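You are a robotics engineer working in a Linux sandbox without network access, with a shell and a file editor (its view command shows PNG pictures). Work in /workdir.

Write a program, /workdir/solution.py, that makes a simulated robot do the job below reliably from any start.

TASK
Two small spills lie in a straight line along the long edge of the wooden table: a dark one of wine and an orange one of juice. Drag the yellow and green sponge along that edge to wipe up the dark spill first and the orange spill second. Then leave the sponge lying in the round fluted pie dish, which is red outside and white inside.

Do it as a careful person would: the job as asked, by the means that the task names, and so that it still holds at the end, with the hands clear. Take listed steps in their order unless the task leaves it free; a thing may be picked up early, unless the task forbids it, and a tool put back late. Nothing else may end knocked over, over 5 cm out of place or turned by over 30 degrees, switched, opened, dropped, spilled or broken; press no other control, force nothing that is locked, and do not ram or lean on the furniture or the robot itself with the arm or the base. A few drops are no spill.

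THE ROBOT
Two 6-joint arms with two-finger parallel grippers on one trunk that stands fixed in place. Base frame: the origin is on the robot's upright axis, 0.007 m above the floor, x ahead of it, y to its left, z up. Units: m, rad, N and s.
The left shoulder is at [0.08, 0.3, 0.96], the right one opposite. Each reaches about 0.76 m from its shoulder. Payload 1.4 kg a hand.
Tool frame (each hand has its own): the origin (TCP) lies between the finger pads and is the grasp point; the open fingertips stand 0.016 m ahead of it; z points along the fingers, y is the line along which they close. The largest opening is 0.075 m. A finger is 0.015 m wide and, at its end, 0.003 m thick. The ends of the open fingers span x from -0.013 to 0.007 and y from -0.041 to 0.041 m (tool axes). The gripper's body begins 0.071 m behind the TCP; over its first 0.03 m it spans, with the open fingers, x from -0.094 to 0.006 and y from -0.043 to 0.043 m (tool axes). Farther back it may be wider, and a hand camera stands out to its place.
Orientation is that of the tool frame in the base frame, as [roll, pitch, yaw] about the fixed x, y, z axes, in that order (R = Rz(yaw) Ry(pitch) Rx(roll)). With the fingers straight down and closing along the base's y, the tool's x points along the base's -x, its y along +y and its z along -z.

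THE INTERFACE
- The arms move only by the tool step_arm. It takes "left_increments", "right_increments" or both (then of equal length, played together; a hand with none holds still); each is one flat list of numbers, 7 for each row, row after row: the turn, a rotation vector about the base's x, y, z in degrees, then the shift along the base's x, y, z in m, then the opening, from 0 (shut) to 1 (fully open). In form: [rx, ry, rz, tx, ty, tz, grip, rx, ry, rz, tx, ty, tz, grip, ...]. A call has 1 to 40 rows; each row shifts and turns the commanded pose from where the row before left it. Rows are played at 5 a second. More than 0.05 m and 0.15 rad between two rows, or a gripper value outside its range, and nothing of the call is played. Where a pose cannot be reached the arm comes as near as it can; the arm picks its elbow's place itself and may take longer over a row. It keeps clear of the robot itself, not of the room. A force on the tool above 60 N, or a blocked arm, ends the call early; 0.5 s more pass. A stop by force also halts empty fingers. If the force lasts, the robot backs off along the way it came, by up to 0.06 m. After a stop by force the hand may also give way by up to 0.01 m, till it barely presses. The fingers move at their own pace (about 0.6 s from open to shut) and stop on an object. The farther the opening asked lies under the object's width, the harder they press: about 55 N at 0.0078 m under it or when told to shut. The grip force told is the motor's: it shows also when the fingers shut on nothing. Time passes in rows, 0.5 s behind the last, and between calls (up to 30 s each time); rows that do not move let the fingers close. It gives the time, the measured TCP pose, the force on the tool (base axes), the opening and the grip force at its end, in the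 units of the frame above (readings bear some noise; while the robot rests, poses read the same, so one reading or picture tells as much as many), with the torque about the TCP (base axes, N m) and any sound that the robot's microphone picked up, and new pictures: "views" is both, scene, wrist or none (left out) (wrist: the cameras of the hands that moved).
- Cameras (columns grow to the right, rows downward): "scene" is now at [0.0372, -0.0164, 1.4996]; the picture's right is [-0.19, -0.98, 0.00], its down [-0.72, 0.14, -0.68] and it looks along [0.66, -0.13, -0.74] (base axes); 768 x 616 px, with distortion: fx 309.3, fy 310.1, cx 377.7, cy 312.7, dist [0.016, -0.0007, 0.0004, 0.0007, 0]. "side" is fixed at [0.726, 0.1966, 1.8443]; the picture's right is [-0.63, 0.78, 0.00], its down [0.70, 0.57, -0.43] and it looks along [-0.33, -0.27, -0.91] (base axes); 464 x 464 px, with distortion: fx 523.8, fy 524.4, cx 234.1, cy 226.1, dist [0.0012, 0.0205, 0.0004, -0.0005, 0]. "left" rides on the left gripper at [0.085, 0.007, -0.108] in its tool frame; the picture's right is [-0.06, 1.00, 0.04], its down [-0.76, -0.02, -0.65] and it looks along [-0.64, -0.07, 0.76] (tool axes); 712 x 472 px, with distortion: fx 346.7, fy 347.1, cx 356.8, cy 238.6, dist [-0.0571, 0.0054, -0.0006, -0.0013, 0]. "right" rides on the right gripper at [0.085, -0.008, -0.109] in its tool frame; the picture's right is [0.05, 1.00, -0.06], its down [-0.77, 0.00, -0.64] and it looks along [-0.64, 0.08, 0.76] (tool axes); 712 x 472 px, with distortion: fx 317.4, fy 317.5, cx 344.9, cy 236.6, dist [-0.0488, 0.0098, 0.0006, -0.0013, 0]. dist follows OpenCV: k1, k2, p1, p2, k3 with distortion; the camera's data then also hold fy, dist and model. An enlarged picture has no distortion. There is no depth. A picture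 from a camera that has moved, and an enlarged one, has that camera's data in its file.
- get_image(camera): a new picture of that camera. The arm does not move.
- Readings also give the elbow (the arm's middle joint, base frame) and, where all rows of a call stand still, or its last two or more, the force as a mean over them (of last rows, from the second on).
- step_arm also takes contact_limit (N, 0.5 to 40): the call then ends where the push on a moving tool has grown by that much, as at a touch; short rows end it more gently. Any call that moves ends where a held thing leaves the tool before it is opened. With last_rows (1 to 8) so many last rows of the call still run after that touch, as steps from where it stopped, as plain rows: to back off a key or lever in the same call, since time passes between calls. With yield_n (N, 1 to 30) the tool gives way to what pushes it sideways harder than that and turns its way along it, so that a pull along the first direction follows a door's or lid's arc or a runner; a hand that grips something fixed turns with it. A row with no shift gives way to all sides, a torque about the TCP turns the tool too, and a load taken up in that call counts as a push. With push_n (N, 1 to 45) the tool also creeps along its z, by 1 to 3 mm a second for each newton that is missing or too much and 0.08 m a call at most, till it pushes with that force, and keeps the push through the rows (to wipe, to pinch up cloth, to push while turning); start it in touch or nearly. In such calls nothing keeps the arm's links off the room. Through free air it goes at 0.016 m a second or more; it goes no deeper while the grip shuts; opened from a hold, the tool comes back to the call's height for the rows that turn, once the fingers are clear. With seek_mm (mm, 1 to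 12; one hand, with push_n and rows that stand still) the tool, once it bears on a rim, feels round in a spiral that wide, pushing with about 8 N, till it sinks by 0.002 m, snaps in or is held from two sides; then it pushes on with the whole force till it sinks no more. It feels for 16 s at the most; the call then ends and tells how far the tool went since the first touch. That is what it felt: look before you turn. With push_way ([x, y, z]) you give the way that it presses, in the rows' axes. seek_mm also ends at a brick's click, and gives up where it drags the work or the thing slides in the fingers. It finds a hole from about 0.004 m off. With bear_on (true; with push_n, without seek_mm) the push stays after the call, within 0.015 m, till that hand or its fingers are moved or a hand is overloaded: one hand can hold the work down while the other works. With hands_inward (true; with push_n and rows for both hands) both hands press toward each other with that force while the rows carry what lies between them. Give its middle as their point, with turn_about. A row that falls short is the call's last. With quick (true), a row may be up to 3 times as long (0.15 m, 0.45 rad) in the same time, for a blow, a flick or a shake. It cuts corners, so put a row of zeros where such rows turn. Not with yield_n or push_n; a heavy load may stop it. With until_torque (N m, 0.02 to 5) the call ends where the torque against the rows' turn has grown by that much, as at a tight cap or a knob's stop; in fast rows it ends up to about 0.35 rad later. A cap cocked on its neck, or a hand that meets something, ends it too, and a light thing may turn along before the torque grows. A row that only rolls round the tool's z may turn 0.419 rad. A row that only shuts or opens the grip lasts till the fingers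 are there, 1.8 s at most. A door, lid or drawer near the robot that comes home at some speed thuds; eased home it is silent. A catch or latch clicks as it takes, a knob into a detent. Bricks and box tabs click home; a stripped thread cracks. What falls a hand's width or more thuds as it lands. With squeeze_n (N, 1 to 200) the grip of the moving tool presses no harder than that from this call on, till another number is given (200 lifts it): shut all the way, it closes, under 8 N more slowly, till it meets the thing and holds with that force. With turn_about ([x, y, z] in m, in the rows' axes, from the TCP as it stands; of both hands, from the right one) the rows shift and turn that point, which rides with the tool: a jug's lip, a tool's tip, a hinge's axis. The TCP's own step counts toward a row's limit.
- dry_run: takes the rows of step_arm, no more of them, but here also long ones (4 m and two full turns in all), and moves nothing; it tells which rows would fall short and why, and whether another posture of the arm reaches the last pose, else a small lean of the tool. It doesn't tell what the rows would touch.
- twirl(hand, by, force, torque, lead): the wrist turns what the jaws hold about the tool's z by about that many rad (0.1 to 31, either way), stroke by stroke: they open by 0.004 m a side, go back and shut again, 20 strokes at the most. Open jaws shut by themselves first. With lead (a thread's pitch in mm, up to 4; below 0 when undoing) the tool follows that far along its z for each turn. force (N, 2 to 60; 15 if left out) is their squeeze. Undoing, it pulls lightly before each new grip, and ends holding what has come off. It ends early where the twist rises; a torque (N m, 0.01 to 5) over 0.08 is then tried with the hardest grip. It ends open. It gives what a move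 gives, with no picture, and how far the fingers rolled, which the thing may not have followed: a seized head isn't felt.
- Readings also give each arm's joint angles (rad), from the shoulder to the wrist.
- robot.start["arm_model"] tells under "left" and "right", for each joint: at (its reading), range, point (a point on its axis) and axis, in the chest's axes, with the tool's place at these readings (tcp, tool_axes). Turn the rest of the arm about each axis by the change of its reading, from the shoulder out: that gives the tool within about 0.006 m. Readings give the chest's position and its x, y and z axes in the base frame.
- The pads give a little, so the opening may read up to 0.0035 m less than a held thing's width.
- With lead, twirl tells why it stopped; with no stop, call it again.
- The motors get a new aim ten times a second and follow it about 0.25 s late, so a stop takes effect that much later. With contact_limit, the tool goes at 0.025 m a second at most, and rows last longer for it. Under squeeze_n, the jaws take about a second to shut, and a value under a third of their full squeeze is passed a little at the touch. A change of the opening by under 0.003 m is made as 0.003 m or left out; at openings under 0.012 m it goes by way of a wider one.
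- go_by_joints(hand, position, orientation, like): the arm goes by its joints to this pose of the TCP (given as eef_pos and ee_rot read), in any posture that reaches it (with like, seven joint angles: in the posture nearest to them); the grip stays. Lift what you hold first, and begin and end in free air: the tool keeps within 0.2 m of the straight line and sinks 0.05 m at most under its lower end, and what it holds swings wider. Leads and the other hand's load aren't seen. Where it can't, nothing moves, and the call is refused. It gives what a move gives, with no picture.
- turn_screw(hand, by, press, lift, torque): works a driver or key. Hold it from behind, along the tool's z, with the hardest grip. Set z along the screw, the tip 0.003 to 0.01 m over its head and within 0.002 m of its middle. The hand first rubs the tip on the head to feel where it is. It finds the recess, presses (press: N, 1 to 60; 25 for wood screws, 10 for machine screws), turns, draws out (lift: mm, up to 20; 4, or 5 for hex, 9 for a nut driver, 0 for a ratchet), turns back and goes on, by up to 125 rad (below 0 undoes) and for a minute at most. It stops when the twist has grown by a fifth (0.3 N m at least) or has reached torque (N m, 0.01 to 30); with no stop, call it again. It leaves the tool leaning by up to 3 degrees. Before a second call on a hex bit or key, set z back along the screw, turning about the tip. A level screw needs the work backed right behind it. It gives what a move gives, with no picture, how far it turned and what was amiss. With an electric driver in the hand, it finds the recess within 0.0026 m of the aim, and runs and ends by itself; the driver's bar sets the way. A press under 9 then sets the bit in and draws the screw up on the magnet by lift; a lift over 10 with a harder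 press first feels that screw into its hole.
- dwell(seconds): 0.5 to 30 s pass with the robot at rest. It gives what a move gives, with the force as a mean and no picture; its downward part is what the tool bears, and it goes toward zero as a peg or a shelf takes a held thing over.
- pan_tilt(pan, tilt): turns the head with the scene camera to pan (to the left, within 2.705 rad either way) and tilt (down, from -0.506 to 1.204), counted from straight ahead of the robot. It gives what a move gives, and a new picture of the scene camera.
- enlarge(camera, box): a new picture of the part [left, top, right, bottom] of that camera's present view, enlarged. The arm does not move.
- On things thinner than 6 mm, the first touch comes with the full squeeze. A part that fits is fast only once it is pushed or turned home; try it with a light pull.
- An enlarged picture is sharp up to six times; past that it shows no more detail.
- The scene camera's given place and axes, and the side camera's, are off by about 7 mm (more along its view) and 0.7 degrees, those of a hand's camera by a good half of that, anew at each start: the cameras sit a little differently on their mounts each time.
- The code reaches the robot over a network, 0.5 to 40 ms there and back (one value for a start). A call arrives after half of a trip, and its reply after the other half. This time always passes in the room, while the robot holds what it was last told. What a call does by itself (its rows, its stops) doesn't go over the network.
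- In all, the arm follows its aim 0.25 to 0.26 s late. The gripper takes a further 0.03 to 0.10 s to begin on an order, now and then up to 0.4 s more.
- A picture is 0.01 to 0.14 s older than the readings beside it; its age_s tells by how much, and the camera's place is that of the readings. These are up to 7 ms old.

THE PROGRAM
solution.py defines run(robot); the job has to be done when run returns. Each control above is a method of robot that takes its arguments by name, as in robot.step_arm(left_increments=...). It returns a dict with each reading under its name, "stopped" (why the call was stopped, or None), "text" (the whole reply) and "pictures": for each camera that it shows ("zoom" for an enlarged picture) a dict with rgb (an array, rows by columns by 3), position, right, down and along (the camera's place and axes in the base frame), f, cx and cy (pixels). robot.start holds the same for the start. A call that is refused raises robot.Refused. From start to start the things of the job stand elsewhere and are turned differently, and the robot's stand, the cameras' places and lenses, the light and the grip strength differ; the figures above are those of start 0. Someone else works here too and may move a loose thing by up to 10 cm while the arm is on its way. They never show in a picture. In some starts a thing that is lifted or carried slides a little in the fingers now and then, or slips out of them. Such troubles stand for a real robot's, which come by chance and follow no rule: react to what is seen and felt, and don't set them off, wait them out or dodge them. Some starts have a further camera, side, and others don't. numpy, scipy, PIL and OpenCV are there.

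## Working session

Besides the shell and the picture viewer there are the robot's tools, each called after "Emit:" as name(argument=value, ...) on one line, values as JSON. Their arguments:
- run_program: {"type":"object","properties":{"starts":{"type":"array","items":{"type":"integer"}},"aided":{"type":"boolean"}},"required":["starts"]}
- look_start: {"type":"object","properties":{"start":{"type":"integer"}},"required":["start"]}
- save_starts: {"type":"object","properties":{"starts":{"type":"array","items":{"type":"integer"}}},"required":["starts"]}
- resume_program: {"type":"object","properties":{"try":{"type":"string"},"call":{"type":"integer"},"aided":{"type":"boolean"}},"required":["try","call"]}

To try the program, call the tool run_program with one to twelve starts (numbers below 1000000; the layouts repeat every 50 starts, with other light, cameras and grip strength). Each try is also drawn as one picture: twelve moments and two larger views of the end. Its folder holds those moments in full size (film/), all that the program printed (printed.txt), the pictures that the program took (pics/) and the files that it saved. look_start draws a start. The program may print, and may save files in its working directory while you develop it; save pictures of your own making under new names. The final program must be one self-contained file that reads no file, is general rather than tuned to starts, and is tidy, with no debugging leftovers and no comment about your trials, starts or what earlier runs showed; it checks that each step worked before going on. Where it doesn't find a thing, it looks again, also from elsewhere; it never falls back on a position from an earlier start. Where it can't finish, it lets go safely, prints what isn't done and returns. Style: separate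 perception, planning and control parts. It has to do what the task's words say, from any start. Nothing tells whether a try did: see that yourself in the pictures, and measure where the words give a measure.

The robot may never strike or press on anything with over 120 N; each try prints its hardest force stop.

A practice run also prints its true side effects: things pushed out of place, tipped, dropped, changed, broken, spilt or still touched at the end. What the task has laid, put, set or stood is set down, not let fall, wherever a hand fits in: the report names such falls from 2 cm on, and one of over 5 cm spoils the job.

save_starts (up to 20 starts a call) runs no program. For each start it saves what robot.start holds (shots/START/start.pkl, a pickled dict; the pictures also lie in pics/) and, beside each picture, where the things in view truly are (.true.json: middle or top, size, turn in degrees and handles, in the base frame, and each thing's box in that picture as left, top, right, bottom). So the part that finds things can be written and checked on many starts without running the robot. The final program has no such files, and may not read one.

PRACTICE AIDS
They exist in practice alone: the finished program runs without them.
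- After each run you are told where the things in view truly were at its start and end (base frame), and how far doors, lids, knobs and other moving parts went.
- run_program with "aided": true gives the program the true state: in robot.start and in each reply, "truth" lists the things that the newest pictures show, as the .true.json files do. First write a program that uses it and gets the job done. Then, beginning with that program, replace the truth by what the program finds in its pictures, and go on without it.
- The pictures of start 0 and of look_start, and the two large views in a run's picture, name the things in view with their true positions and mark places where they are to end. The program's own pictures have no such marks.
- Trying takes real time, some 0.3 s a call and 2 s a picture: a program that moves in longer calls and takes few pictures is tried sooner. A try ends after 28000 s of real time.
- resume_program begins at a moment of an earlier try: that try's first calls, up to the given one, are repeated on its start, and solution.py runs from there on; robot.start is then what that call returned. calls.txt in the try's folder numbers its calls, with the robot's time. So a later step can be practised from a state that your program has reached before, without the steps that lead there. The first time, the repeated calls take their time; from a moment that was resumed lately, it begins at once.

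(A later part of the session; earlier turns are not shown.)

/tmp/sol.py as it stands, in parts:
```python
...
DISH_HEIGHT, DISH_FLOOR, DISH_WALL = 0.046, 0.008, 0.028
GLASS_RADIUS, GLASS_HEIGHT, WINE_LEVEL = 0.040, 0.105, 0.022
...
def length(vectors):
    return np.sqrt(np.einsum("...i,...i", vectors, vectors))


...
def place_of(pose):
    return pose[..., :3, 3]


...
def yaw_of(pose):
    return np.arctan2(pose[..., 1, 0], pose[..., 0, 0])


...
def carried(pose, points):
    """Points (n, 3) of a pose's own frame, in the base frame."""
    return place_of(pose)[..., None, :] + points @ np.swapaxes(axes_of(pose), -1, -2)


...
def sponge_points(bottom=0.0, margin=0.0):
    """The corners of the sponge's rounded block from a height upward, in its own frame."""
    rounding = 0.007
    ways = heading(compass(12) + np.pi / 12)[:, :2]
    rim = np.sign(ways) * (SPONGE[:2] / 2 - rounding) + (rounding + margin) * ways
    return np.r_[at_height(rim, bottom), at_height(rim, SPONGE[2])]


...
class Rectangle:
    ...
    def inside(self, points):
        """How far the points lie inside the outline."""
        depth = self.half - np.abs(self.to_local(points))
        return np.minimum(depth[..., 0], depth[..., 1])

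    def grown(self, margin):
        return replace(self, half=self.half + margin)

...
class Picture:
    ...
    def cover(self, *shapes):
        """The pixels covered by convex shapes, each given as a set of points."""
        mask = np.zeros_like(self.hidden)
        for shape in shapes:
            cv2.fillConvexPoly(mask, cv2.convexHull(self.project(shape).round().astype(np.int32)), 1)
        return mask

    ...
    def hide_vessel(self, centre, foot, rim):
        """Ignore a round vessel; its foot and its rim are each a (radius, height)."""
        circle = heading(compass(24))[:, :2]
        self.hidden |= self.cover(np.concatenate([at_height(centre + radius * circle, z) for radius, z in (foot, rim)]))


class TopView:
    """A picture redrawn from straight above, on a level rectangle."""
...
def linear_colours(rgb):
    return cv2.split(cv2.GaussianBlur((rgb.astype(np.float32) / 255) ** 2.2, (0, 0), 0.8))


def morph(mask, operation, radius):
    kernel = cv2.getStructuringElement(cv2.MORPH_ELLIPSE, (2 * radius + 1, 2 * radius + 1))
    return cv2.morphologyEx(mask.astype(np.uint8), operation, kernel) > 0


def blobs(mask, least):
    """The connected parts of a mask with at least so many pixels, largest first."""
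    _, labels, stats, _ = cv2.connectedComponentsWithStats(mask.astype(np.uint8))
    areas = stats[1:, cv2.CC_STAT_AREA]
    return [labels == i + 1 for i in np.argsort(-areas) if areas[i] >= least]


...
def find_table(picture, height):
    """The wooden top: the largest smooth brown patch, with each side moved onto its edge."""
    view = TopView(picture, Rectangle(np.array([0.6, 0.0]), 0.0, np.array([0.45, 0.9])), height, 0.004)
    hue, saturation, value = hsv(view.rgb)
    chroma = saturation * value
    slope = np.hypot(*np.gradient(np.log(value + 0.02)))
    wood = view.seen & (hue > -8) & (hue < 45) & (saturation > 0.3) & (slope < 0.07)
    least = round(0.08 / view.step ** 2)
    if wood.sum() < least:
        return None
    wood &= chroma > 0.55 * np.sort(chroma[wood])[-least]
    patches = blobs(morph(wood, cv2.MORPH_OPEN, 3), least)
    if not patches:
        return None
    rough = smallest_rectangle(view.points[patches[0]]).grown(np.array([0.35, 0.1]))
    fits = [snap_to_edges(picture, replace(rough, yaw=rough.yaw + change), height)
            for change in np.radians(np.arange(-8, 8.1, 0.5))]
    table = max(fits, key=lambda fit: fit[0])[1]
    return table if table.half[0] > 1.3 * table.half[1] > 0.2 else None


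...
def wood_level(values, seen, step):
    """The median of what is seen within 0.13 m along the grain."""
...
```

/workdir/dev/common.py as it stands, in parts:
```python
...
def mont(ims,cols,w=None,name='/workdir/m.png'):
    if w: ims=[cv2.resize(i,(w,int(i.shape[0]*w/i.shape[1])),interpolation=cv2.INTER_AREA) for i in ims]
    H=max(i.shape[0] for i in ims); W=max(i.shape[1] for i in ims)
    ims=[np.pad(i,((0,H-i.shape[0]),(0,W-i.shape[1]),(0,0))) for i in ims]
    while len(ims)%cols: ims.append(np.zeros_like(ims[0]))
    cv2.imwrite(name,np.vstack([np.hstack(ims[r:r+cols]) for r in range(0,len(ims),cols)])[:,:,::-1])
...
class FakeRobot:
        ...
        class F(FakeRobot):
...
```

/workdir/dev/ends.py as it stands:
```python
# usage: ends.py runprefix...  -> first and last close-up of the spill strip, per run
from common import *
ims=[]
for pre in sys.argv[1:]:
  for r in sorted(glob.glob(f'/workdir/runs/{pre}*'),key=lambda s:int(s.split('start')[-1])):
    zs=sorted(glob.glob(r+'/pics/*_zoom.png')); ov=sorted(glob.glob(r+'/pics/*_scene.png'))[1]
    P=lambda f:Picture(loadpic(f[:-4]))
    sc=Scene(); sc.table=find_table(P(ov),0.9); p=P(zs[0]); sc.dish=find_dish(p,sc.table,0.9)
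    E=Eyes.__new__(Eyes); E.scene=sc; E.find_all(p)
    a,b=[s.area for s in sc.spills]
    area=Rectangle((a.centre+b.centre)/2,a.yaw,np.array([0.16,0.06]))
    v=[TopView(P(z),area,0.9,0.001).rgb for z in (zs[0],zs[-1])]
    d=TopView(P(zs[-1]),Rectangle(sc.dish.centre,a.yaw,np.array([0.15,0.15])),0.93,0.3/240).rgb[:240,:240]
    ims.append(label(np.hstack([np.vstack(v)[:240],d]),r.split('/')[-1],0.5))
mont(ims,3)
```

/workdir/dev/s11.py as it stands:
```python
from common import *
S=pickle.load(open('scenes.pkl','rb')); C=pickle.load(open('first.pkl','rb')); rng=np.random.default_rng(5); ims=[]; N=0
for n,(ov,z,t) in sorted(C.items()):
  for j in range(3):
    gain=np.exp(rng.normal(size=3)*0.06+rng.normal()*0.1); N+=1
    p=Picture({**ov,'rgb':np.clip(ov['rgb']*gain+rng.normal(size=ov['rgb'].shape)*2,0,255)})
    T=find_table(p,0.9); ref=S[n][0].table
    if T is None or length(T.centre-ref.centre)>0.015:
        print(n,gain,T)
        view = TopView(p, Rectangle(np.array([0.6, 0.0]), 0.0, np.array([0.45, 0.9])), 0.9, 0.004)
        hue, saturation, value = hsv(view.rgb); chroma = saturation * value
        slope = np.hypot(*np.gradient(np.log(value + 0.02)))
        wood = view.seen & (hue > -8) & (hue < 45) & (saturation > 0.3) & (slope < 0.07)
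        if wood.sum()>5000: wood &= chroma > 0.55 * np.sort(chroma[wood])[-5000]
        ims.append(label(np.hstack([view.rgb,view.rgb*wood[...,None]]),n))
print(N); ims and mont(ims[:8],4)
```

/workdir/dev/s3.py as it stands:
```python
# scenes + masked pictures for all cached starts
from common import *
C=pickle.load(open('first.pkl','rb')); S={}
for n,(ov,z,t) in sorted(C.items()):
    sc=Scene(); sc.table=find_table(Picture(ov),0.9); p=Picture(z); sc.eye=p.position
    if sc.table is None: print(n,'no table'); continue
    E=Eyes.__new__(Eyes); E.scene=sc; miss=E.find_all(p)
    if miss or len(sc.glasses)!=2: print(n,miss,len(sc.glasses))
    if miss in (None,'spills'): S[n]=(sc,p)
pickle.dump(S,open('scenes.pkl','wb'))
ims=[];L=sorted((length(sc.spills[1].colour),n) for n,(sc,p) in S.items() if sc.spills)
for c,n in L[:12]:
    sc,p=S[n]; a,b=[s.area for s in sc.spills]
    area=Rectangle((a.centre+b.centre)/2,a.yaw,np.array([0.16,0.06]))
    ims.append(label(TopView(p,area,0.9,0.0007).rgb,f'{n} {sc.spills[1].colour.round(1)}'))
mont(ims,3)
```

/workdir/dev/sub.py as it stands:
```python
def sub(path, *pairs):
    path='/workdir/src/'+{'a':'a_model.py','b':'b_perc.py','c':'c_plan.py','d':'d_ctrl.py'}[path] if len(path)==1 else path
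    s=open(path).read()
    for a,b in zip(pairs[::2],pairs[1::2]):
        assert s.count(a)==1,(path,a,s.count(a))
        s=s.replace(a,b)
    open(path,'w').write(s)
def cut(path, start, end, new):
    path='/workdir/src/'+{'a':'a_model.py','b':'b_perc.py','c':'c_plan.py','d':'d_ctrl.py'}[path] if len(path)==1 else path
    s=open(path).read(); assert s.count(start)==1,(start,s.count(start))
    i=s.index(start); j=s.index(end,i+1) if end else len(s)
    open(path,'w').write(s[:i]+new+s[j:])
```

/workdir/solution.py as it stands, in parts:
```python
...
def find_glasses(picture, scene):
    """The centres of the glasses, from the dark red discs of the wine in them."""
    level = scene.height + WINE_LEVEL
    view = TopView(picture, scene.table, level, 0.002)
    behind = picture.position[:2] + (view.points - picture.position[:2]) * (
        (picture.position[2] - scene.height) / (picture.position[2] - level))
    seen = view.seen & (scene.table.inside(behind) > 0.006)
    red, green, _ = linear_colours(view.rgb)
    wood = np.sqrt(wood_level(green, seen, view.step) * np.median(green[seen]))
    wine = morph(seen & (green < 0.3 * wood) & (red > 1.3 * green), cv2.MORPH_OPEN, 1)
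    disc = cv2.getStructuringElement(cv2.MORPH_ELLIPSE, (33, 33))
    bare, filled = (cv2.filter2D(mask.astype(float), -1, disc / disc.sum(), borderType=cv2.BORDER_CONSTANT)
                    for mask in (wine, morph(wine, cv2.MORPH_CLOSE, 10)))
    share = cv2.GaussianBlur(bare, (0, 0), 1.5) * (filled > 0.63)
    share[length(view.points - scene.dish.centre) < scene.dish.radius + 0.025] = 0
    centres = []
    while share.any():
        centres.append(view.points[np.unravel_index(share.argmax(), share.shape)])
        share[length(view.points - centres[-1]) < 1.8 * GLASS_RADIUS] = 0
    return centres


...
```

View /workdir/m.png

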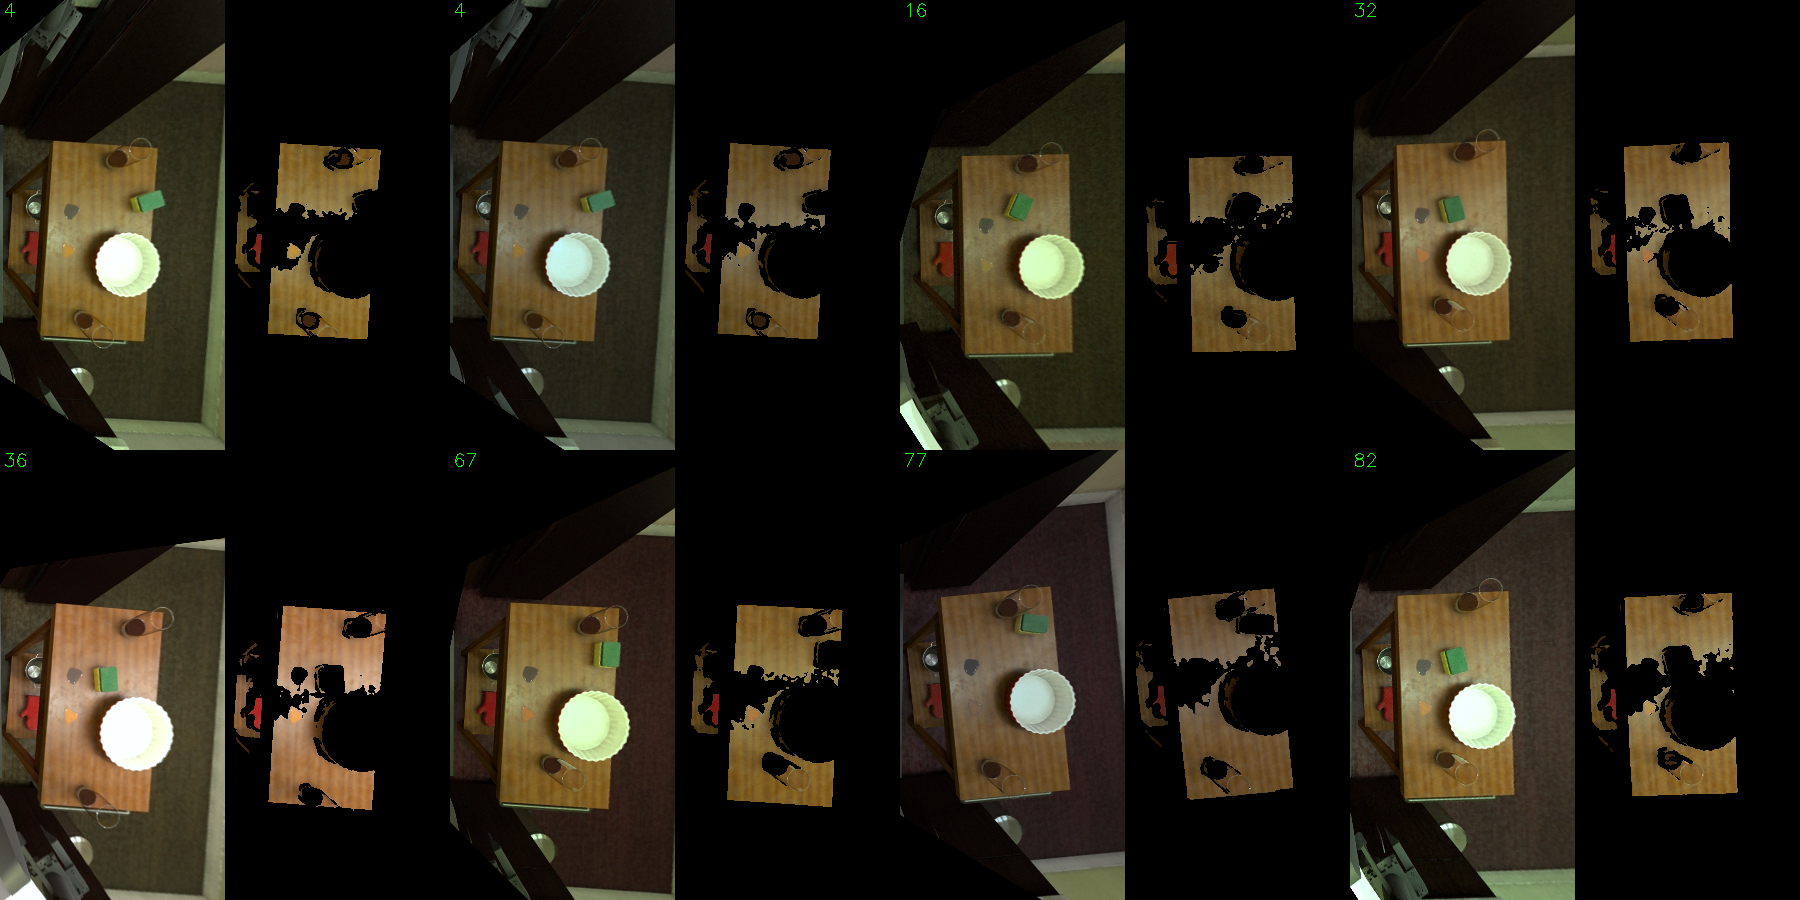

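```bash
cd /workdir/dev && cat > e_tmp.py <<'EOF'
from sub import *
sub('b','(hue > -8) & (hue < 45) & (saturation > 0.3) & (slope < 0.07)','(hue > -15) & (hue < 60) & (saturation > 0.18) & (slope < 0.07)',
'''blobs(morph(wood, cv2.MORPH_OPEN, 3), least)''','''blobs(morph(wood, cv2.MORPH_OPEN, 3), least / 2)''',
'''view.points[patches[0]]).grown(np.array([0.35, 0.1]))''','''view.points[np.any(patches, 0)]).grown(np.array([0.35, 0.1]))''',
'''The wooden top: the largest smooth brown patch, with each side moved onto its edge.''','''The wooden top: the box round the large smooth brown patches, with each side moved onto its edge.''')
EOF
python e_tmp.py; rm e_tmp.py; python s11.py & cp scenes.pkl scenes_old.pkl; sed "s/scenes.pkl/scenes_new.pkl/; s/^mont.*//" s3.py > s3b.py; python s3b.py; wait; python - <<'EOF'
from common import *
A=pickle.load(open('scenes_old.pkl','rb'));B=pickle.load(open('scenes_new.pkl','rb'))
print(sorted([(round(float(length(A[n][0].table.centre-B[n][0].table.centre)+length(A[n][0].table.half-B[n][0].table.half)),3),n) for n in A])[-5:])
d=np.array([np.r_[place_of(B[n][0].sponge-A[n][0].sponge)[:2]*1000,np.degrees(np.sin(2*(yaw_of(B[n][0].sponge)-yaw_of(A[n][0].sponge)))/2)] for n in A]); print(d.mean(0),np.abs(d).max(0))
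EOF
```

```text
24 None 3
27 [0.96  0.798 0.8  ] None
285
[(0.001, 8), (0.001, 27), (0.001, 31), (0.001, 424), (0.005, 481)]
[ 0.343 -0.04   0.017] [1.153 0.764 1.431]
```

```bash
cd /workdir/dev && mv scenes_new.pkl scenes.pkl && python - <<'EOF'
from common import *
S=pickle.load(open('scenes.pkl','rb')); sc,p=S[24]; print(sc.glasses,[s.area.centre for s in sc.spills])
v=TopView(p,sc.table.grown(0.03),0.922,0.001)
for g in sc.glasses: v.rgb[np.abs(length(v.points-g)-0.04)<0.001]=(0,255,0)
mont([v.rgb],1)
EOF
```

```text
[array([0.506, 0.209]), array([ 0.61 , -0.373]), array([ 0.315, -0.215])] [array([ 0.65 , -0.018]), array([ 0.661, -0.171])]
```

View /workdir/m.png

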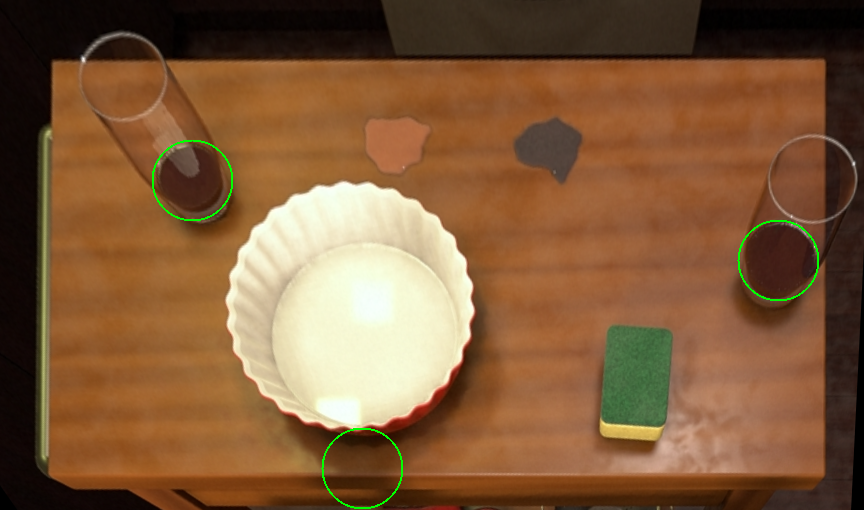

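```bash
cd /workdir/dev && cat > s12.py <<'EOF'
from common import *
S=pickle.load(open('scenes.pkl','rb')); R=[];F=[]
for n,(scene,p) in S.items():
    picture=p; p.hidden[:]=0; dish=scene.dish; top=0.9
    p.hidden |= p.cover(carried(scene.sponge, sponge_points(margin=0.004)))
    picture.hide_vessel(dish.centre, (dish.radius - 0.01, top), (dish.radius + 0.004, top + DISH_HEIGHT))
    level = scene.height + WINE_LEVEL
    view = TopView(picture, scene.table, level, 0.002)
    behind = picture.position[:2] + (view.points - picture.position[:2]) * (
        (picture.position[2] - scene.height) / (picture.position[2] - level))
    seen = view.seen & (scene.table.inside(behind) > 0.006)
    red, green, _ = linear_colours(view.rgb)
    wood = np.sqrt(wood_level(green, seen, view.step) * np.median(green[seen]))
    wine = morph(seen & (green < 0.3 * wood) & (red > 1.3 * green), cv2.MORPH_OPEN, 1)
    disc = cv2.getStructuringElement(cv2.MORPH_ELLIPSE, (33, 33))
    bare, filled = (cv2.filter2D(mask.astype(float), -1, disc / disc.sum(), borderType=cv2.BORDER_CONSTANT) for mask in (wine, morph(wine, cv2.MORPH_CLOSE, 10)))
    filled[length(view.points - scene.dish.centre) < scene.dish.radius + 0.025] = 0
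    for g in scene.glasses[:2]:
        d=length(view.points-g); m=(d<0.02)&seen
        R.append([n,scene.table.inside(g),filled[d<0.02].max(),np.median((green/wood)[m]),np.median((red/green)[m])]); filled[d<0.072]=0
    m=length(behind-scene.spills[0].area.centre)<0.015
    i=filled.argmax(); F.append([n,filled.max(),scene.table.inside(view.points.reshape(-1,2)[i]),length(behind.reshape(-1,2)[i]-scene.spills[0].area.centre),np.median((green/wood)[m]),np.median((red/green)[m])])
R=np.array(R);F=np.array(F); print('n inside filled g/wood r/g'); print(np.percentile(R,[0,2,50,98,100],axis=0)); print(R[np.argsort(R[:,2])[:6]]); print('false: n filled inside dist-to-wine | spill g/wood r/g'); print(F[np.argsort(-F[:,1])[:8]]); print(F[np.argsort(F[:,4])[:6]]); print(F[:,4].mean(),F[:,4].std())
EOF
python s12.py
```

```text
n inside filled g/wood r/g
[[  0.      0.044   0.73    0.061   1.595]
 [  1.78    0.046   0.841   0.065   2.098]
 [ 57.      0.093   0.986   0.096   5.219]
 [525.32    0.174   1.      0.301   7.985]
 [556.      0.18    1.      0.506   9.421]]
[[556.      0.174   0.73    0.506   2.078]
 [  6.      0.176   0.815   0.41    1.595]
 [306.      0.18    0.838   0.428   1.94 ]
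 [456.      0.172   0.84    0.286   2.103]
 [ 56.      0.172   0.842   0.147   3.084]
 [130.      0.15    0.848   0.12    3.992]]
false: n filled inside dist-to-wine | spill g/wood r/g
[[ 24.      0.688   0.012   0.386   0.534   1.571]
 [474.      0.619   0.011   0.381   0.473   1.712]
 [124.      0.616   0.01    0.374   0.611   1.453]
 [ 74.      0.529   0.009   0.386   0.521   1.589]
 [168.      0.522   0.192   0.179   0.565   1.658]
 [ 18.      0.499   0.18    0.184   0.632   1.774]
 [268.      0.495   0.183   0.174   0.79    1.704]
 [ 52.      0.492   0.084   0.294   0.81    1.605]]
[[  6.      0.228   0.122   0.271   0.433   1.385]
 [456.      0.203   0.122   0.268   0.437   1.814]
 [480.      0.217   0.086   0.319   0.44    1.943]
 [310.      0.359   0.164   0.11    0.461   1.754]
 [ 69.      0.317   0.178   0.183   0.464   1.597]
 [474.      0.619   0.011   0.381   0.473   1.712]]
0.6075062196505697 0.09724339370088829/workdir/dev/s12.py:20: RuntimeWarning: invalid value encountered in divide
  R.append([n,scene.table.inside(g),filled[d<0.02].max(),np.median((green/wood)[m]),np.median((red/green)[m])]); filled[d<0.072]=0
/workdir/dev/s12.py:22: RuntimeWarning: invalid value encountered in divide
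  i=filled.argmax(); F.append([n,filled.max(),scene.table.inside(view.points.reshape(-1,2)[i]),length(behind.reshape(-1,2)[i]-scene.spills[0].area.centre),np.median((green/wood)[m]),np.median((red/green)[m])])
```

```bash
cd /workdir/dev && cat > e_tmp.py <<'EOF'
from sub import *
sub('b','''* (filled > 0.63)
''','''* (filled > 0.6) * (scene.table.inside(view.points) > 0.025)
''')
EOF
python e_tmp.py; rm e_tmp.py; python s3b.py; cd ..; cat src/*.py dev/trace.py > solution.py
```

```text
(no output)
```

Emit:
run_program(starts=[312,313,314,315,316,317,318,319,320,321,322,323], aided=true)

```text
start 312: the program ran to its end; ended at 153 s after 93 calls; force stops 0; side effects: none; picture: runs/044_start312/film.png
truly, at the start (base frame, m): sponge middle [0.359, 0.1, 0.921]; pie dish middle [0.421, -0.162, 0.927], turned -12.0 degrees; wine glass middle [0.517, 0.204, 0.957], turned -53.0 degrees; wine glass middle [0.561, -0.434, 0.957], turned -96.0 degrees
truly, at the end (base frame, m): sponge middle [0.402, -0.168, 0.928]; pie dish middle [0.421, -0.162, 0.927], turned -12.0 degrees; wine glass middle [0.561, -0.434, 0.957], turned -96.0 degrees
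Lgrip42/0 aside Rpin(60,54,-70):wine Rgrip42/32 wipe:juice place

start 313: the program ran to its end; ended at 133 s after 76 calls; force stops 0; side effects: none; picture: runs/044_start313/film.png
truly, at the start (base frame, m): sponge middle [0.656, -0.087, 0.907]; pie dish middle [0.701, 0.132, 0.915], turned -173.0 degrees; wine glass middle [0.581, -0.215, 0.943], turned 119.0 degrees; wine glass middle [0.54, 0.456, 0.943], turned 93.0 degrees
truly, at the end (base frame, m): sponge middle [0.697, 0.147, 0.914]; pie dish middle [0.701, 0.132, 0.915], turned -173.0 degrees; wine glass middle [0.54, 0.456, 0.943], turned 93.0 degrees
Lpin(-45,62,88) Lgrip42/20 wipe:wine wipe:juice place

start 314: the program ran to its end; ended at 93 s after 52 calls; force stops 0; side effects: none; picture: runs/044_start314/film.png
truly, at the start (base frame, m): sponge middle [0.585, -0.057, 0.908]; pie dish middle [0.665, 0.153, 0.916], turned 106.0 degrees; wine glass middle [0.441, 0.394, 0.944], turned 71.0 degrees; wine glass middle [0.594, -0.204, 0.944], turned 66.0 degrees
truly, at the end (base frame, m): sponge middle [0.647, 0.155, 0.915]; pie dish middle [0.665, 0.153, 0.916], turned 106.0 degrees; wine glass middle [0.441, 0.394, 0.944], turned 71.0 degrees
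Lgrip42/20 wipe:wine wipe:juice place

start 315: the program ran to its end; ended at 181 s after 101 calls; force stops 0; side effects: none; picture: runs/044_start315/film.png
truly, at the start (base frame, m): sponge middle [0.727, -0.054, 0.926]; pie dish middle [0.671, 0.163, 0.933], turned -171.0 degrees; wine glass middle [0.435, 0.407, 0.962], turned 115.0 degrees; wine glass middle [0.585, -0.191, 0.962], turned 45.0 degrees
truly, at the end (base frame, m): sponge middle [0.662, 0.18, 0.933]; pie dish middle [0.671, 0.163, 0.933], turned -171.0 degrees; wine glass middle [0.435, 0.407, 0.962], turned 115.0 degrees
Rpin(0,68,88) Lgrip42/20 (stop) wipe:wine wipe:juice wipe:juice wipe:juice place

start 316: the program ran to its end; ended at 152 s after 89 calls; force stops 0; side effects: none; picture: runs/044_start316/film.png
truly, at the start (base frame, m): sponge middle [0.61, -0.056, 0.912]; pie dish middle [0.706, 0.171, 0.918], turned -28.0 degrees; wine glass middle [0.576, 0.382, 0.948], turned 65.0 degrees; wine glass middle [0.639, -0.225, 0.948], turned 84.0 degrees
truly, at the end (base frame, m): sponge middle [0.669, 0.183, 0.919]; pie dish middle [0.706, 0.171, 0.918], turned -28.0 degrees; wine glass middle [0.576, 0.382, 0.948], turned 65.0 degrees
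Rpin(15,54,-88) Lpin(-30,54,88) Lgrip42/20 wipe:wine wipe:juice place

start 317: the program ran to its end; ended at 162 s after 99 calls; force stops 0; side effects: none; picture: runs/044_start317/film.png
truly, at the start (base frame, m): sponge middle [0.748, -0.079, 0.911]; pie dish middle [0.666, 0.19, 0.917], turned 164.0 degrees; wine glass middle [0.535, 0.352, 0.948], turned 64.0 degrees; wine glass middle [0.675, -0.191, 0.948], turned 75.0 degrees
truly, at the end (base frame, m): sponge middle [0.654, 0.192, 0.918]; pie dish middle [0.666, 0.19, 0.917], turned 164.0 degrees; wine glass middle [0.535, 0.352, 0.948], turned 64.0 degrees
Rpin(-15,68,88) Rpin(-0,54,-88) Lgrip42/20 wipe:wine wipe:juice place

start 318: the program ran to its end; ended at 235 s after 146 calls; force stops 0; side effects: none; picture: runs/044_start318/film.png
truly, at the start (base frame, m): sponge middle [0.824, -0.159, 0.92]; pie dish middle [0.815, 0.118, 0.928], turned 83.0 degrees; wine glass middle [0.612, 0.353, 0.956], turned 141.0 degrees; wine glass middle [0.738, -0.257, 0.956], turned 136.0 degrees
truly, at the end (base frame, m): sponge middle [0.772, 0.132, 0.928]; pie dish middle [0.814, 0.12, 0.928], turned 82.0 degrees
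measure [the sponge lies at the limit of the arms' reach] Rpin(-5,80,-76) (cut) Rpin(-10,77,92) (cut) Rpin(-15,54,88) Rgrip42/20 wipe:wine aside Lgrip42/20 wipe:juice place

start 319: the program ran to its end; ended at 195 s after 114 calls; force stops 0; side effects: none; picture: runs/044_start319/film.png
truly, at the start (base frame, m): sponge middle [0.673, -0.159, 0.919]; pie dish middle [0.68, 0.078, 0.924], turned -97.0 degrees; wine glass middle [0.444, 0.284, 0.956], turned 141.0 degrees; wine glass middle [0.717, -0.359, 0.956], turned 42.0 degrees
truly, at the end (base frame, m): sponge middle [0.641, 0.092, 0.926]; pie dish middle [0.68, 0.078, 0.924], turned -97.0 degrees; wine glass middle [0.444, 0.284, 0.956], turned 141.0 degrees
Rgrip42/32 [the hand has no room at the sponge] Rpin(15,54,-88) Rgrip42/0 wipe:wine wipe:juice wipe:juice aside (reach) Lgrip42/0 place

start 320: the program ran to its end; ended at 128 s after 74 calls; force stops 0; side effects: none; picture: runs/044_start320/film.png
truly, at the start (base frame, m): sponge middle [0.603, -0.155, 0.922]; pie dish middle [0.66, 0.085, 0.928], turned -98.0 degrees; wine glass middle [0.525, 0.305, 0.958], turned 147.0 degrees; wine glass middle [0.638, -0.284, 0.958], turned 119.0 degrees
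truly, at the end (base frame, m): sponge middle [0.635, 0.093, 0.929]; pie dish middle [0.66, 0.085, 0.928], turned -98.0 degrees; wine glass middle [0.525, 0.305, 0.958], turned 147.0 degrees
Rgrip42/0 wipe:wine wipe:juice aside Lgrip42/20 place

start 321: the program ran to its end; ended at 132 s after 78 calls; force stops 0; side effects: none; picture: runs/044_start321/film.png
truly, at the start (base frame, m): sponge middle [0.589, -0.043, 0.923]; pie dish middle [0.639, 0.231, 0.93], turned -149.0 degrees; wine glass middle [0.482, 0.441, 0.959], turned 149.0 degrees; wine glass middle [0.686, -0.11, 0.959], turned 137.0 degrees
truly, at the end (base frame, m): sponge middle [0.621, 0.241, 0.93]; pie dish middle [0.639, 0.23, 0.93], turned -149.0 degrees; wine glass middle [0.482, 0.441, 0.959], turned 149.0 degrees
Rgrip42/20 (stop) wipe:wine aside Lgrip42/0 (stop) wipe:juice place

start 322: the program ran to its end; ended at 161 s after 95 calls; force stops 0; side effects: none; picture: runs/044_start322/film.png
truly, at the start (base frame, m): sponge middle [0.561, -0.029, 0.911]; pie dish middle [0.623, 0.23, 0.919], turned 91.0 degrees; wine glass middle [0.48, 0.469, 0.948], turned 45.0 degrees; wine glass middle [0.609, -0.14, 0.948], turned 152.0 degrees
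truly, at the end (base frame, m): sponge middle [0.589, 0.232, 0.919]; pie dish middle [0.623, 0.23, 0.919], turned 91.0 degrees; wine glass middle [0.48, 0.469, 0.948], turned 45.0 degrees
Lpin(-30,54,88) Rgrip35/0 wipe:wine aside Lgrip35/0 wipe:juice place

start 323: the program ran to its end; ended at 127 s after 73 calls; force stops 0; side effects: none; picture: runs/044_start323/film.png
truly, at the start (base frame, m): sponge middle [0.51, -0.075, 0.922]; pie dish middle [0.638, 0.148, 0.927], turned -1.0 degrees; wine glass middle [0.49, 0.392, 0.958], turned 92.0 degrees; wine glass middle [0.584, -0.191, 0.958], turned 122.0 degrees
truly, at the end (base frame, m): sponge middle [0.611, 0.147, 0.928]; pie dish middle [0.638, 0.148, 0.927], turned -1.0 degrees; wine glass middle [0.49, 0.392, 0.958], turned 92.0 degrees
Rgrip42/0 wipe:wine aside Lgrip42/0 wipe:juice place
```

```bash
cd /workdir && python dev/ends.py 044
```

```text
(no output)
```

View /workdir/m.png

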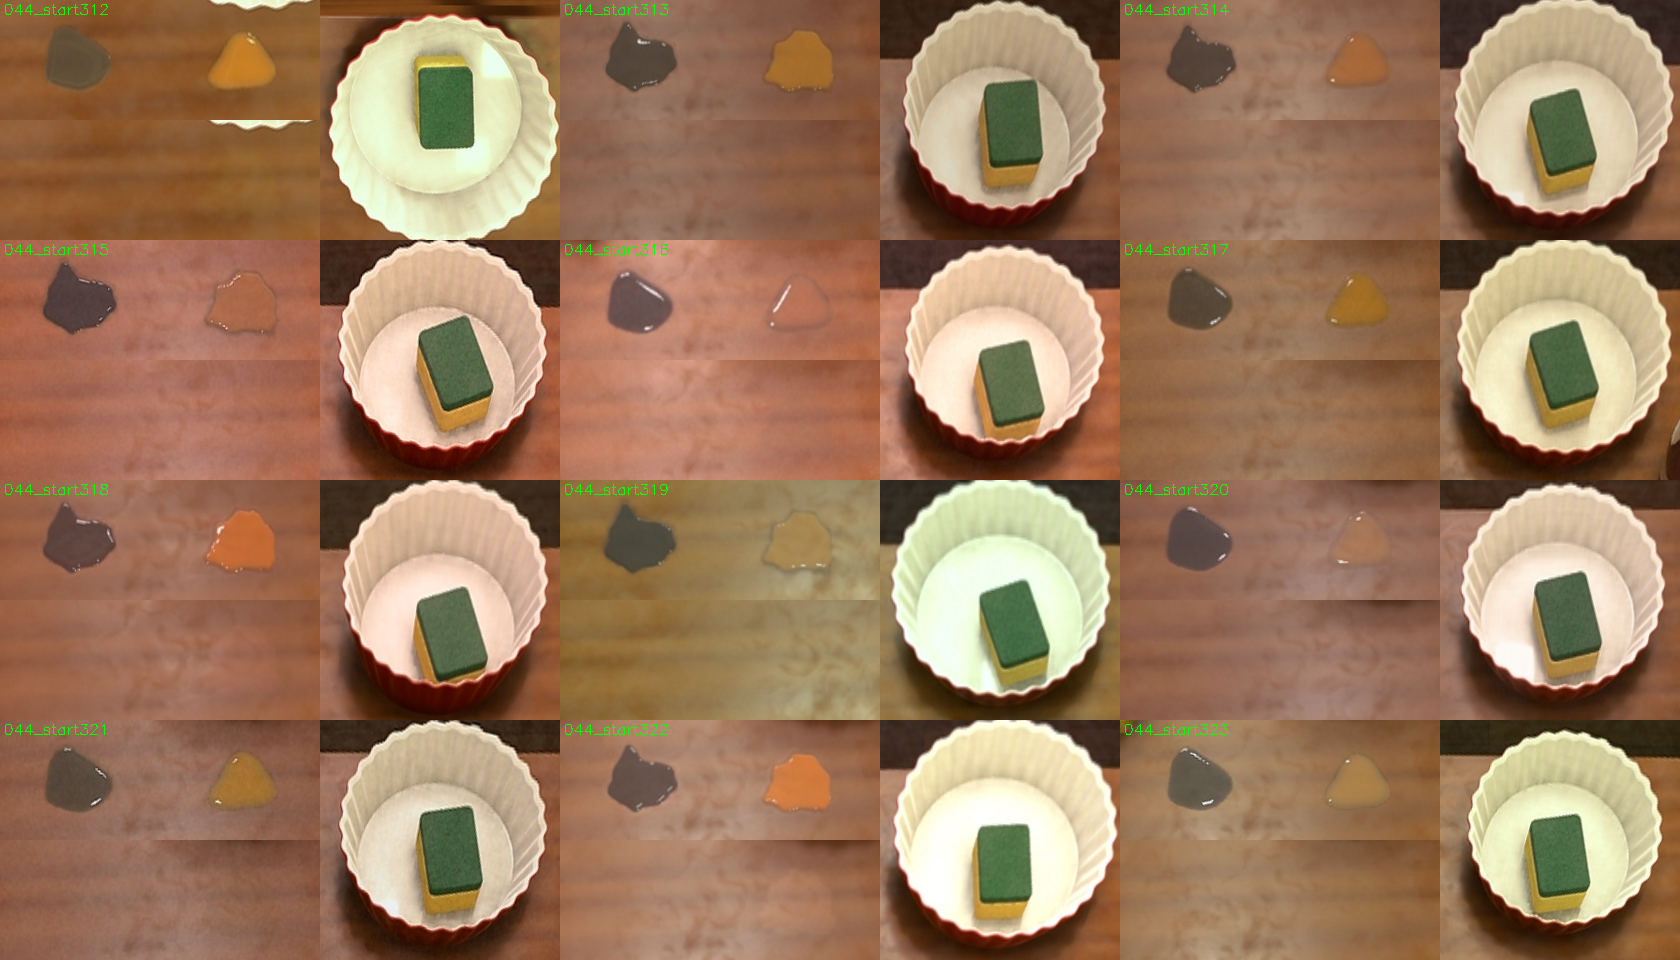

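Emit:
run_program(starts=[324,325,326,327,328,329,330,331,332,333,334,335], aided=true)

```text
start 324: the program ran to its end; ended at 184 s after 116 calls; force stops 0; side effects: none; picture: runs/045_start324/film.png
truly, at the start (base frame, m): sponge middle [0.399, 0.057, 0.908]; pie dish middle [0.468, -0.215, 0.915], turned 89.0 degrees; wine glass middle [0.509, 0.204, 0.944], turned -90.0 degrees; wine glass middle [0.627, -0.379, 0.944], turned -83.0 degrees
truly, at the end (base frame, m): sponge middle [0.468, -0.22, 0.915]; pie dish middle [0.468, -0.215, 0.915], turned 89.0 degrees; wine glass middle [0.509, 0.204, 0.944], turned -90.0 degrees
Lgrip42/0 (stop) aside (reach) Rpin(60,54,-70):wine Rpin(0,54,-88) Rgrip42/20 wipe:juice place

start 325: the program ran to its end; ended at 133 s after 79 calls; force stops 0; side effects: none; picture: runs/045_start325/film.png
truly, at the start (base frame, m): sponge middle [0.515, -0.205, 0.926]; pie dish middle [0.673, 0.163, 0.931], turned -85.0 degrees; wine glass middle [0.544, 0.409, 0.962], turned 93.0 degrees; wine glass middle [0.645, -0.205, 0.962], turned 81.0 degrees
truly, at the end (base frame, m): sponge middle [0.656, 0.172, 0.932]; pie dish middle [0.673, 0.163, 0.931], turned -85.0 degrees; wine glass middle [0.544, 0.409, 0.962], turned 93.0 degrees
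Rgrip42/0 wipe:wine aside (reach) Lgrip42/20 wipe:juice place

start 326: the program ran to its end; ended at 164 s after 99 calls; force stops 0; side effects: none; picture: runs/045_start326/film.png
truly, at the start (base frame, m): sponge middle [0.717, -0.109, 0.924]; pie dish middle [0.681, 0.124, 0.93], turned 60.0 degrees; wine glass middle [0.611, 0.356, 0.96], turned 53.0 degrees; wine glass middle [0.697, -0.265, 0.96], turned 94.0 degrees
truly, at the end (base frame, m): sponge middle [0.663, 0.134, 0.931]; pie dish middle [0.681, 0.124, 0.93], turned 60.0 degrees; wine glass middle [0.611, 0.356, 0.96], turned 53.0 degrees
Rpin(0,62,88) Rgrip42/0 wipe:wine aside Lgrip42/0 wipe:juice place (reach)

start 327: the program ran to its end; ended at 159 s after 93 calls; force stops 0; side effects: none; picture: runs/045_start327/film.png
truly, at the start (base frame, m): sponge middle [0.639, -0.201, 0.919]; pie dish middle [0.649, 0.087, 0.926], turned 159.0 degrees; wine glass middle [0.492, 0.355, 0.955], turned 134.0 degrees; wine glass middle [0.541, -0.26, 0.955], turned 103.0 degrees
truly, at the end (base frame, m): sponge middle [0.644, 0.104, 0.926]; pie dish middle [0.649, 0.087, 0.926], turned 159.0 degrees; wine glass middle [0.492, 0.355, 0.955], turned 134.0 degrees; wine glass middle [0.541, -0.26, 0.955], turned 103.0 degrees
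Rpin(-45,62,-70) Rgrip42/0 wipe:wine aside Lgrip42/20 wipe:juice place

start 328: the program ran to its end; ended at 185 s after 108 calls; force stops 0; side effects: none; picture: runs/045_start328/film.png
truly, at the start (base frame, m): sponge middle [0.697, -0.155, 0.914]; pie dish middle [0.652, 0.102, 0.922], turned 8.0 degrees; wine glass middle [0.555, 0.315, 0.95], turned 33.0 degrees; wine glass middle [0.647, -0.286, 0.95], turned 75.0 degrees
truly, at the end (base frame, m): sponge middle [0.622, 0.109, 0.921]; pie dish middle [0.652, 0.102, 0.922], turned 8.0 degrees; wine glass middle [0.555, 0.315, 0.95], turned 33.0 degrees
Rgrip42/32 [the hand's camera does not show the sponge where it was] Rgrip42/32 [the hand has no room at the sponge] Rpin(-15,62,-70) Rgrip42/0 wipe:wine wipe:juice aside Lgrip42/0 place

start 329: the program ran to its end; ended at 164 s after 98 calls; force stops 0; side effects: none; picture: runs/045_start329/film.png
truly, at the start (base frame, m): sponge middle [0.652, -0.125, 0.921]; pie dish middle [0.676, 0.119, 0.926], turned 168.0 degrees; wine glass middle [0.48, 0.362, 0.957], turned 98.0 degrees; wine glass middle [0.585, -0.227, 0.957], turned 94.0 degrees
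truly, at the end (base frame, m): sponge middle [0.654, 0.123, 0.928]; pie dish middle [0.676, 0.119, 0.926], turned 168.0 degrees; wine glass middle [0.48, 0.362, 0.957], turned 98.0 degrees
Rpin(-30,62,-70) Rgrip42/0 wipe:wine aside Lgrip42/0 wipe:juice place

start 330: the program ran to its end; ended at 262 s after 164 calls; force stops 0; side effects: none; picture: runs/045_start330/film.png
truly, at the start (base frame, m): sponge middle [0.427, 0.121, 0.91]; pie dish middle [0.505, -0.082, 0.916], turned 93.0 degrees; wine glass middle [0.471, 0.321, 0.946], turned -60.0 degrees; wine glass middle [0.64, -0.252, 0.946], turned -68.0 degrees
truly, at the end (base frame, m): sponge middle [0.498, -0.078, 0.917]; pie dish middle [0.505, -0.082, 0.916], turned 93.0 degrees; wine glass middle [0.471, 0.321, 0.946], turned -60.0 degrees
Lpin(-15,35,88) Lgrip35/20 aside Lpin(-15,45,88):wine Lpin(-45,68,-88) Rpin(-0,54,88):juice Lpin(-15,62,-88) Lgrip42/20 place

start 331: the program ran to its end; ended at 284 s after 181 calls; force stops 0; side effects: none; picture: runs/045_start331/film.png
truly, at the start (base frame, m): sponge middle [0.384, 0.268, 0.916]; pie dish middle [0.506, -0.031, 0.923], turned -7.0 degrees; wine glass middle [0.44, 0.4, 0.952], turned -47.0 degrees; wine glass middle [0.687, -0.156, 0.952], turned -25.0 degrees
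truly, at the end (base frame, m): sponge middle [0.512, -0.017, 0.923]; pie dish middle [0.506, -0.031, 0.923], turned -7.0 degrees; wine glass middle [0.44, 0.4, 0.952], turned -47.0 degrees
Lgrip15/0 (stop) aside Lgrip42/20 (stop) wipe:wine aside (reach) Lpin(-45,54,-88) Lpin(-45,62,-88):juice Lpin(-45,62,-88):juice Lpin(-60,54,70) Lgrip42/20 (stop) place (reach)

start 332: the program ran to its end; ended at 131 s after 78 calls; force stops 0; side effects: none; picture: runs/045_start332/film.png
truly, at the start (base frame, m): sponge middle [0.544, -0.053, 0.913]; pie dish middle [0.627, 0.152, 0.918], turned -174.0 degrees; wine glass middle [0.515, 0.328, 0.949], turned 58.0 degrees; wine glass middle [0.586, -0.273, 0.949], turned 70.0 degrees
truly, at the end (base frame, m): sponge middle [0.594, 0.145, 0.92]; pie dish middle [0.627, 0.152, 0.918], turned -174.0 degrees; wine glass middle [0.515, 0.328, 0.949], turned 58.0 degrees
Rgrip42/0 (stop) wipe:wine aside Lgrip42/0 wipe:juice place

start 333: the program ran to its end; ended at 122 s after 72 calls; force stops 0; side effects: none; picture: runs/045_start333/film.png
truly, at the start (base frame, m): sponge middle [0.487, -0.127, 0.918]; pie dish middle [0.625, 0.214, 0.923], turned 104.0 degrees; wine glass middle [0.586, -0.198, 0.954], turned 73.0 degrees; wine glass middle [0.535, 0.464, 0.954], turned 83.0 degrees
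truly, at the end (base frame, m): sponge middle [0.593, 0.219, 0.925]; pie dish middle [0.625, 0.214, 0.923], turned 104.0 degrees; wine glass middle [0.535, 0.464, 0.954], turned 83.0 degrees
Rgrip42/20 wipe:wine aside Lgrip35/0 wipe:juice place

start 334: the program ran to its end; ended at 157 s after 94 calls; force stops 0; side effects: none; picture: runs/045_start334/film.png
truly, at the start (base frame, m): sponge middle [0.664, -0.088, 0.911]; pie dish middle [0.707, 0.114, 0.918], turned 178.0 degrees; wine glass middle [0.593, 0.418, 0.947], turned 91.0 degrees; wine glass middle [0.666, -0.187, 0.947], turned 100.0 degrees
truly, at the end (base frame, m): sponge middle [0.668, 0.124, 0.918]; pie dish middle [0.707, 0.114, 0.918], turned 178.0 degrees; wine glass middle [0.593, 0.418, 0.947], turned 91.0 degrees
Rpin(0,54,-88) Rgrip42/20 wipe:wine aside Lgrip42/0 wipe:juice place

start 335: the program ran to its end; ended at 125 s after 75 calls; force stops 0; side effects: none; picture: runs/045_start335/film.png
truly, at the start (base frame, m): sponge middle [0.64, -0.093, 0.923]; pie dish middle [0.655, 0.115, 0.93], turned 75.0 degrees; wine glass middle [0.555, 0.352, 0.959], turned 62.0 degrees; wine glass middle [0.593, -0.263, 0.959], turned 66.0 degrees
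truly, at the end (base frame, m): sponge middle [0.639, 0.125, 0.93]; pie dish middle [0.655, 0.115, 0.93], turned 75.0 degrees; wine glass middle [0.555, 0.352, 0.959], turned 62.0 degrees
Rpin(0,54,88) Lgrip42/20 wipe:wine wipe:juice place
```

```bash
cd /workdir && python dev/ends.py 045; grep -h REACH runs/045*/log.txt | cut -c1-260; grep -B4 "does not show" runs/045_start328/log.txt | cut -c1-200 | head -6
```

```text
    REACH ["left hand out of reach, approached as far as the arm can: row 1 (row 1: the arm can't take that pose from this posture; short by 0.0 m and 0.052 rad)"]
    REACH ["right hand out of reach, approached as far as the arm can: row 1 (row 1: the arm can't take that pose from this posture; short by 0.0 m and 0.052 rad)"]
    REACH ["left hand out of reach, approached as far as the arm can: row 1 (row 1: the arm can't take that pose from this posture; short by 0.0 m and 0.07 rad)"]
    REACH ["left hand out of reach, approached as far as the arm can: row 1 (row 1: the arm can't take that pose from this posture; short by 0.0 m and 0.052 rad)"]
    REACH ["left hand out of reach, approached as far as the arm can: row 1 (row 1: the arm can't take that pose from this posture; short by 0.0 m and 0.052 rad)"]
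  pic4 enlarge scene truth [0.697, -0.155, 0.914] 173 top 0.929 
  scene sponge (0.681,-0.153,0.900,173) dish [0.637 0.102] 0.126 glasses [0.537 0.312] [ 0.63  -0.281] wine [ 0.415 -0.035] wet [0. 0.] [34. 30.] juice [0.418 0.12 ] wet [0. 0.] [33. 30.]
  pic5 get_image right truth [0.697, -0.155, 0.914] 173 top 0.929 
  measured (-0.109,1.871,0.202,79) expected (0.681,-0.153,0.900,173) error so far [0. 0. 0.]
Setback: the hand's camera does not show the sponge where it was.
--
```

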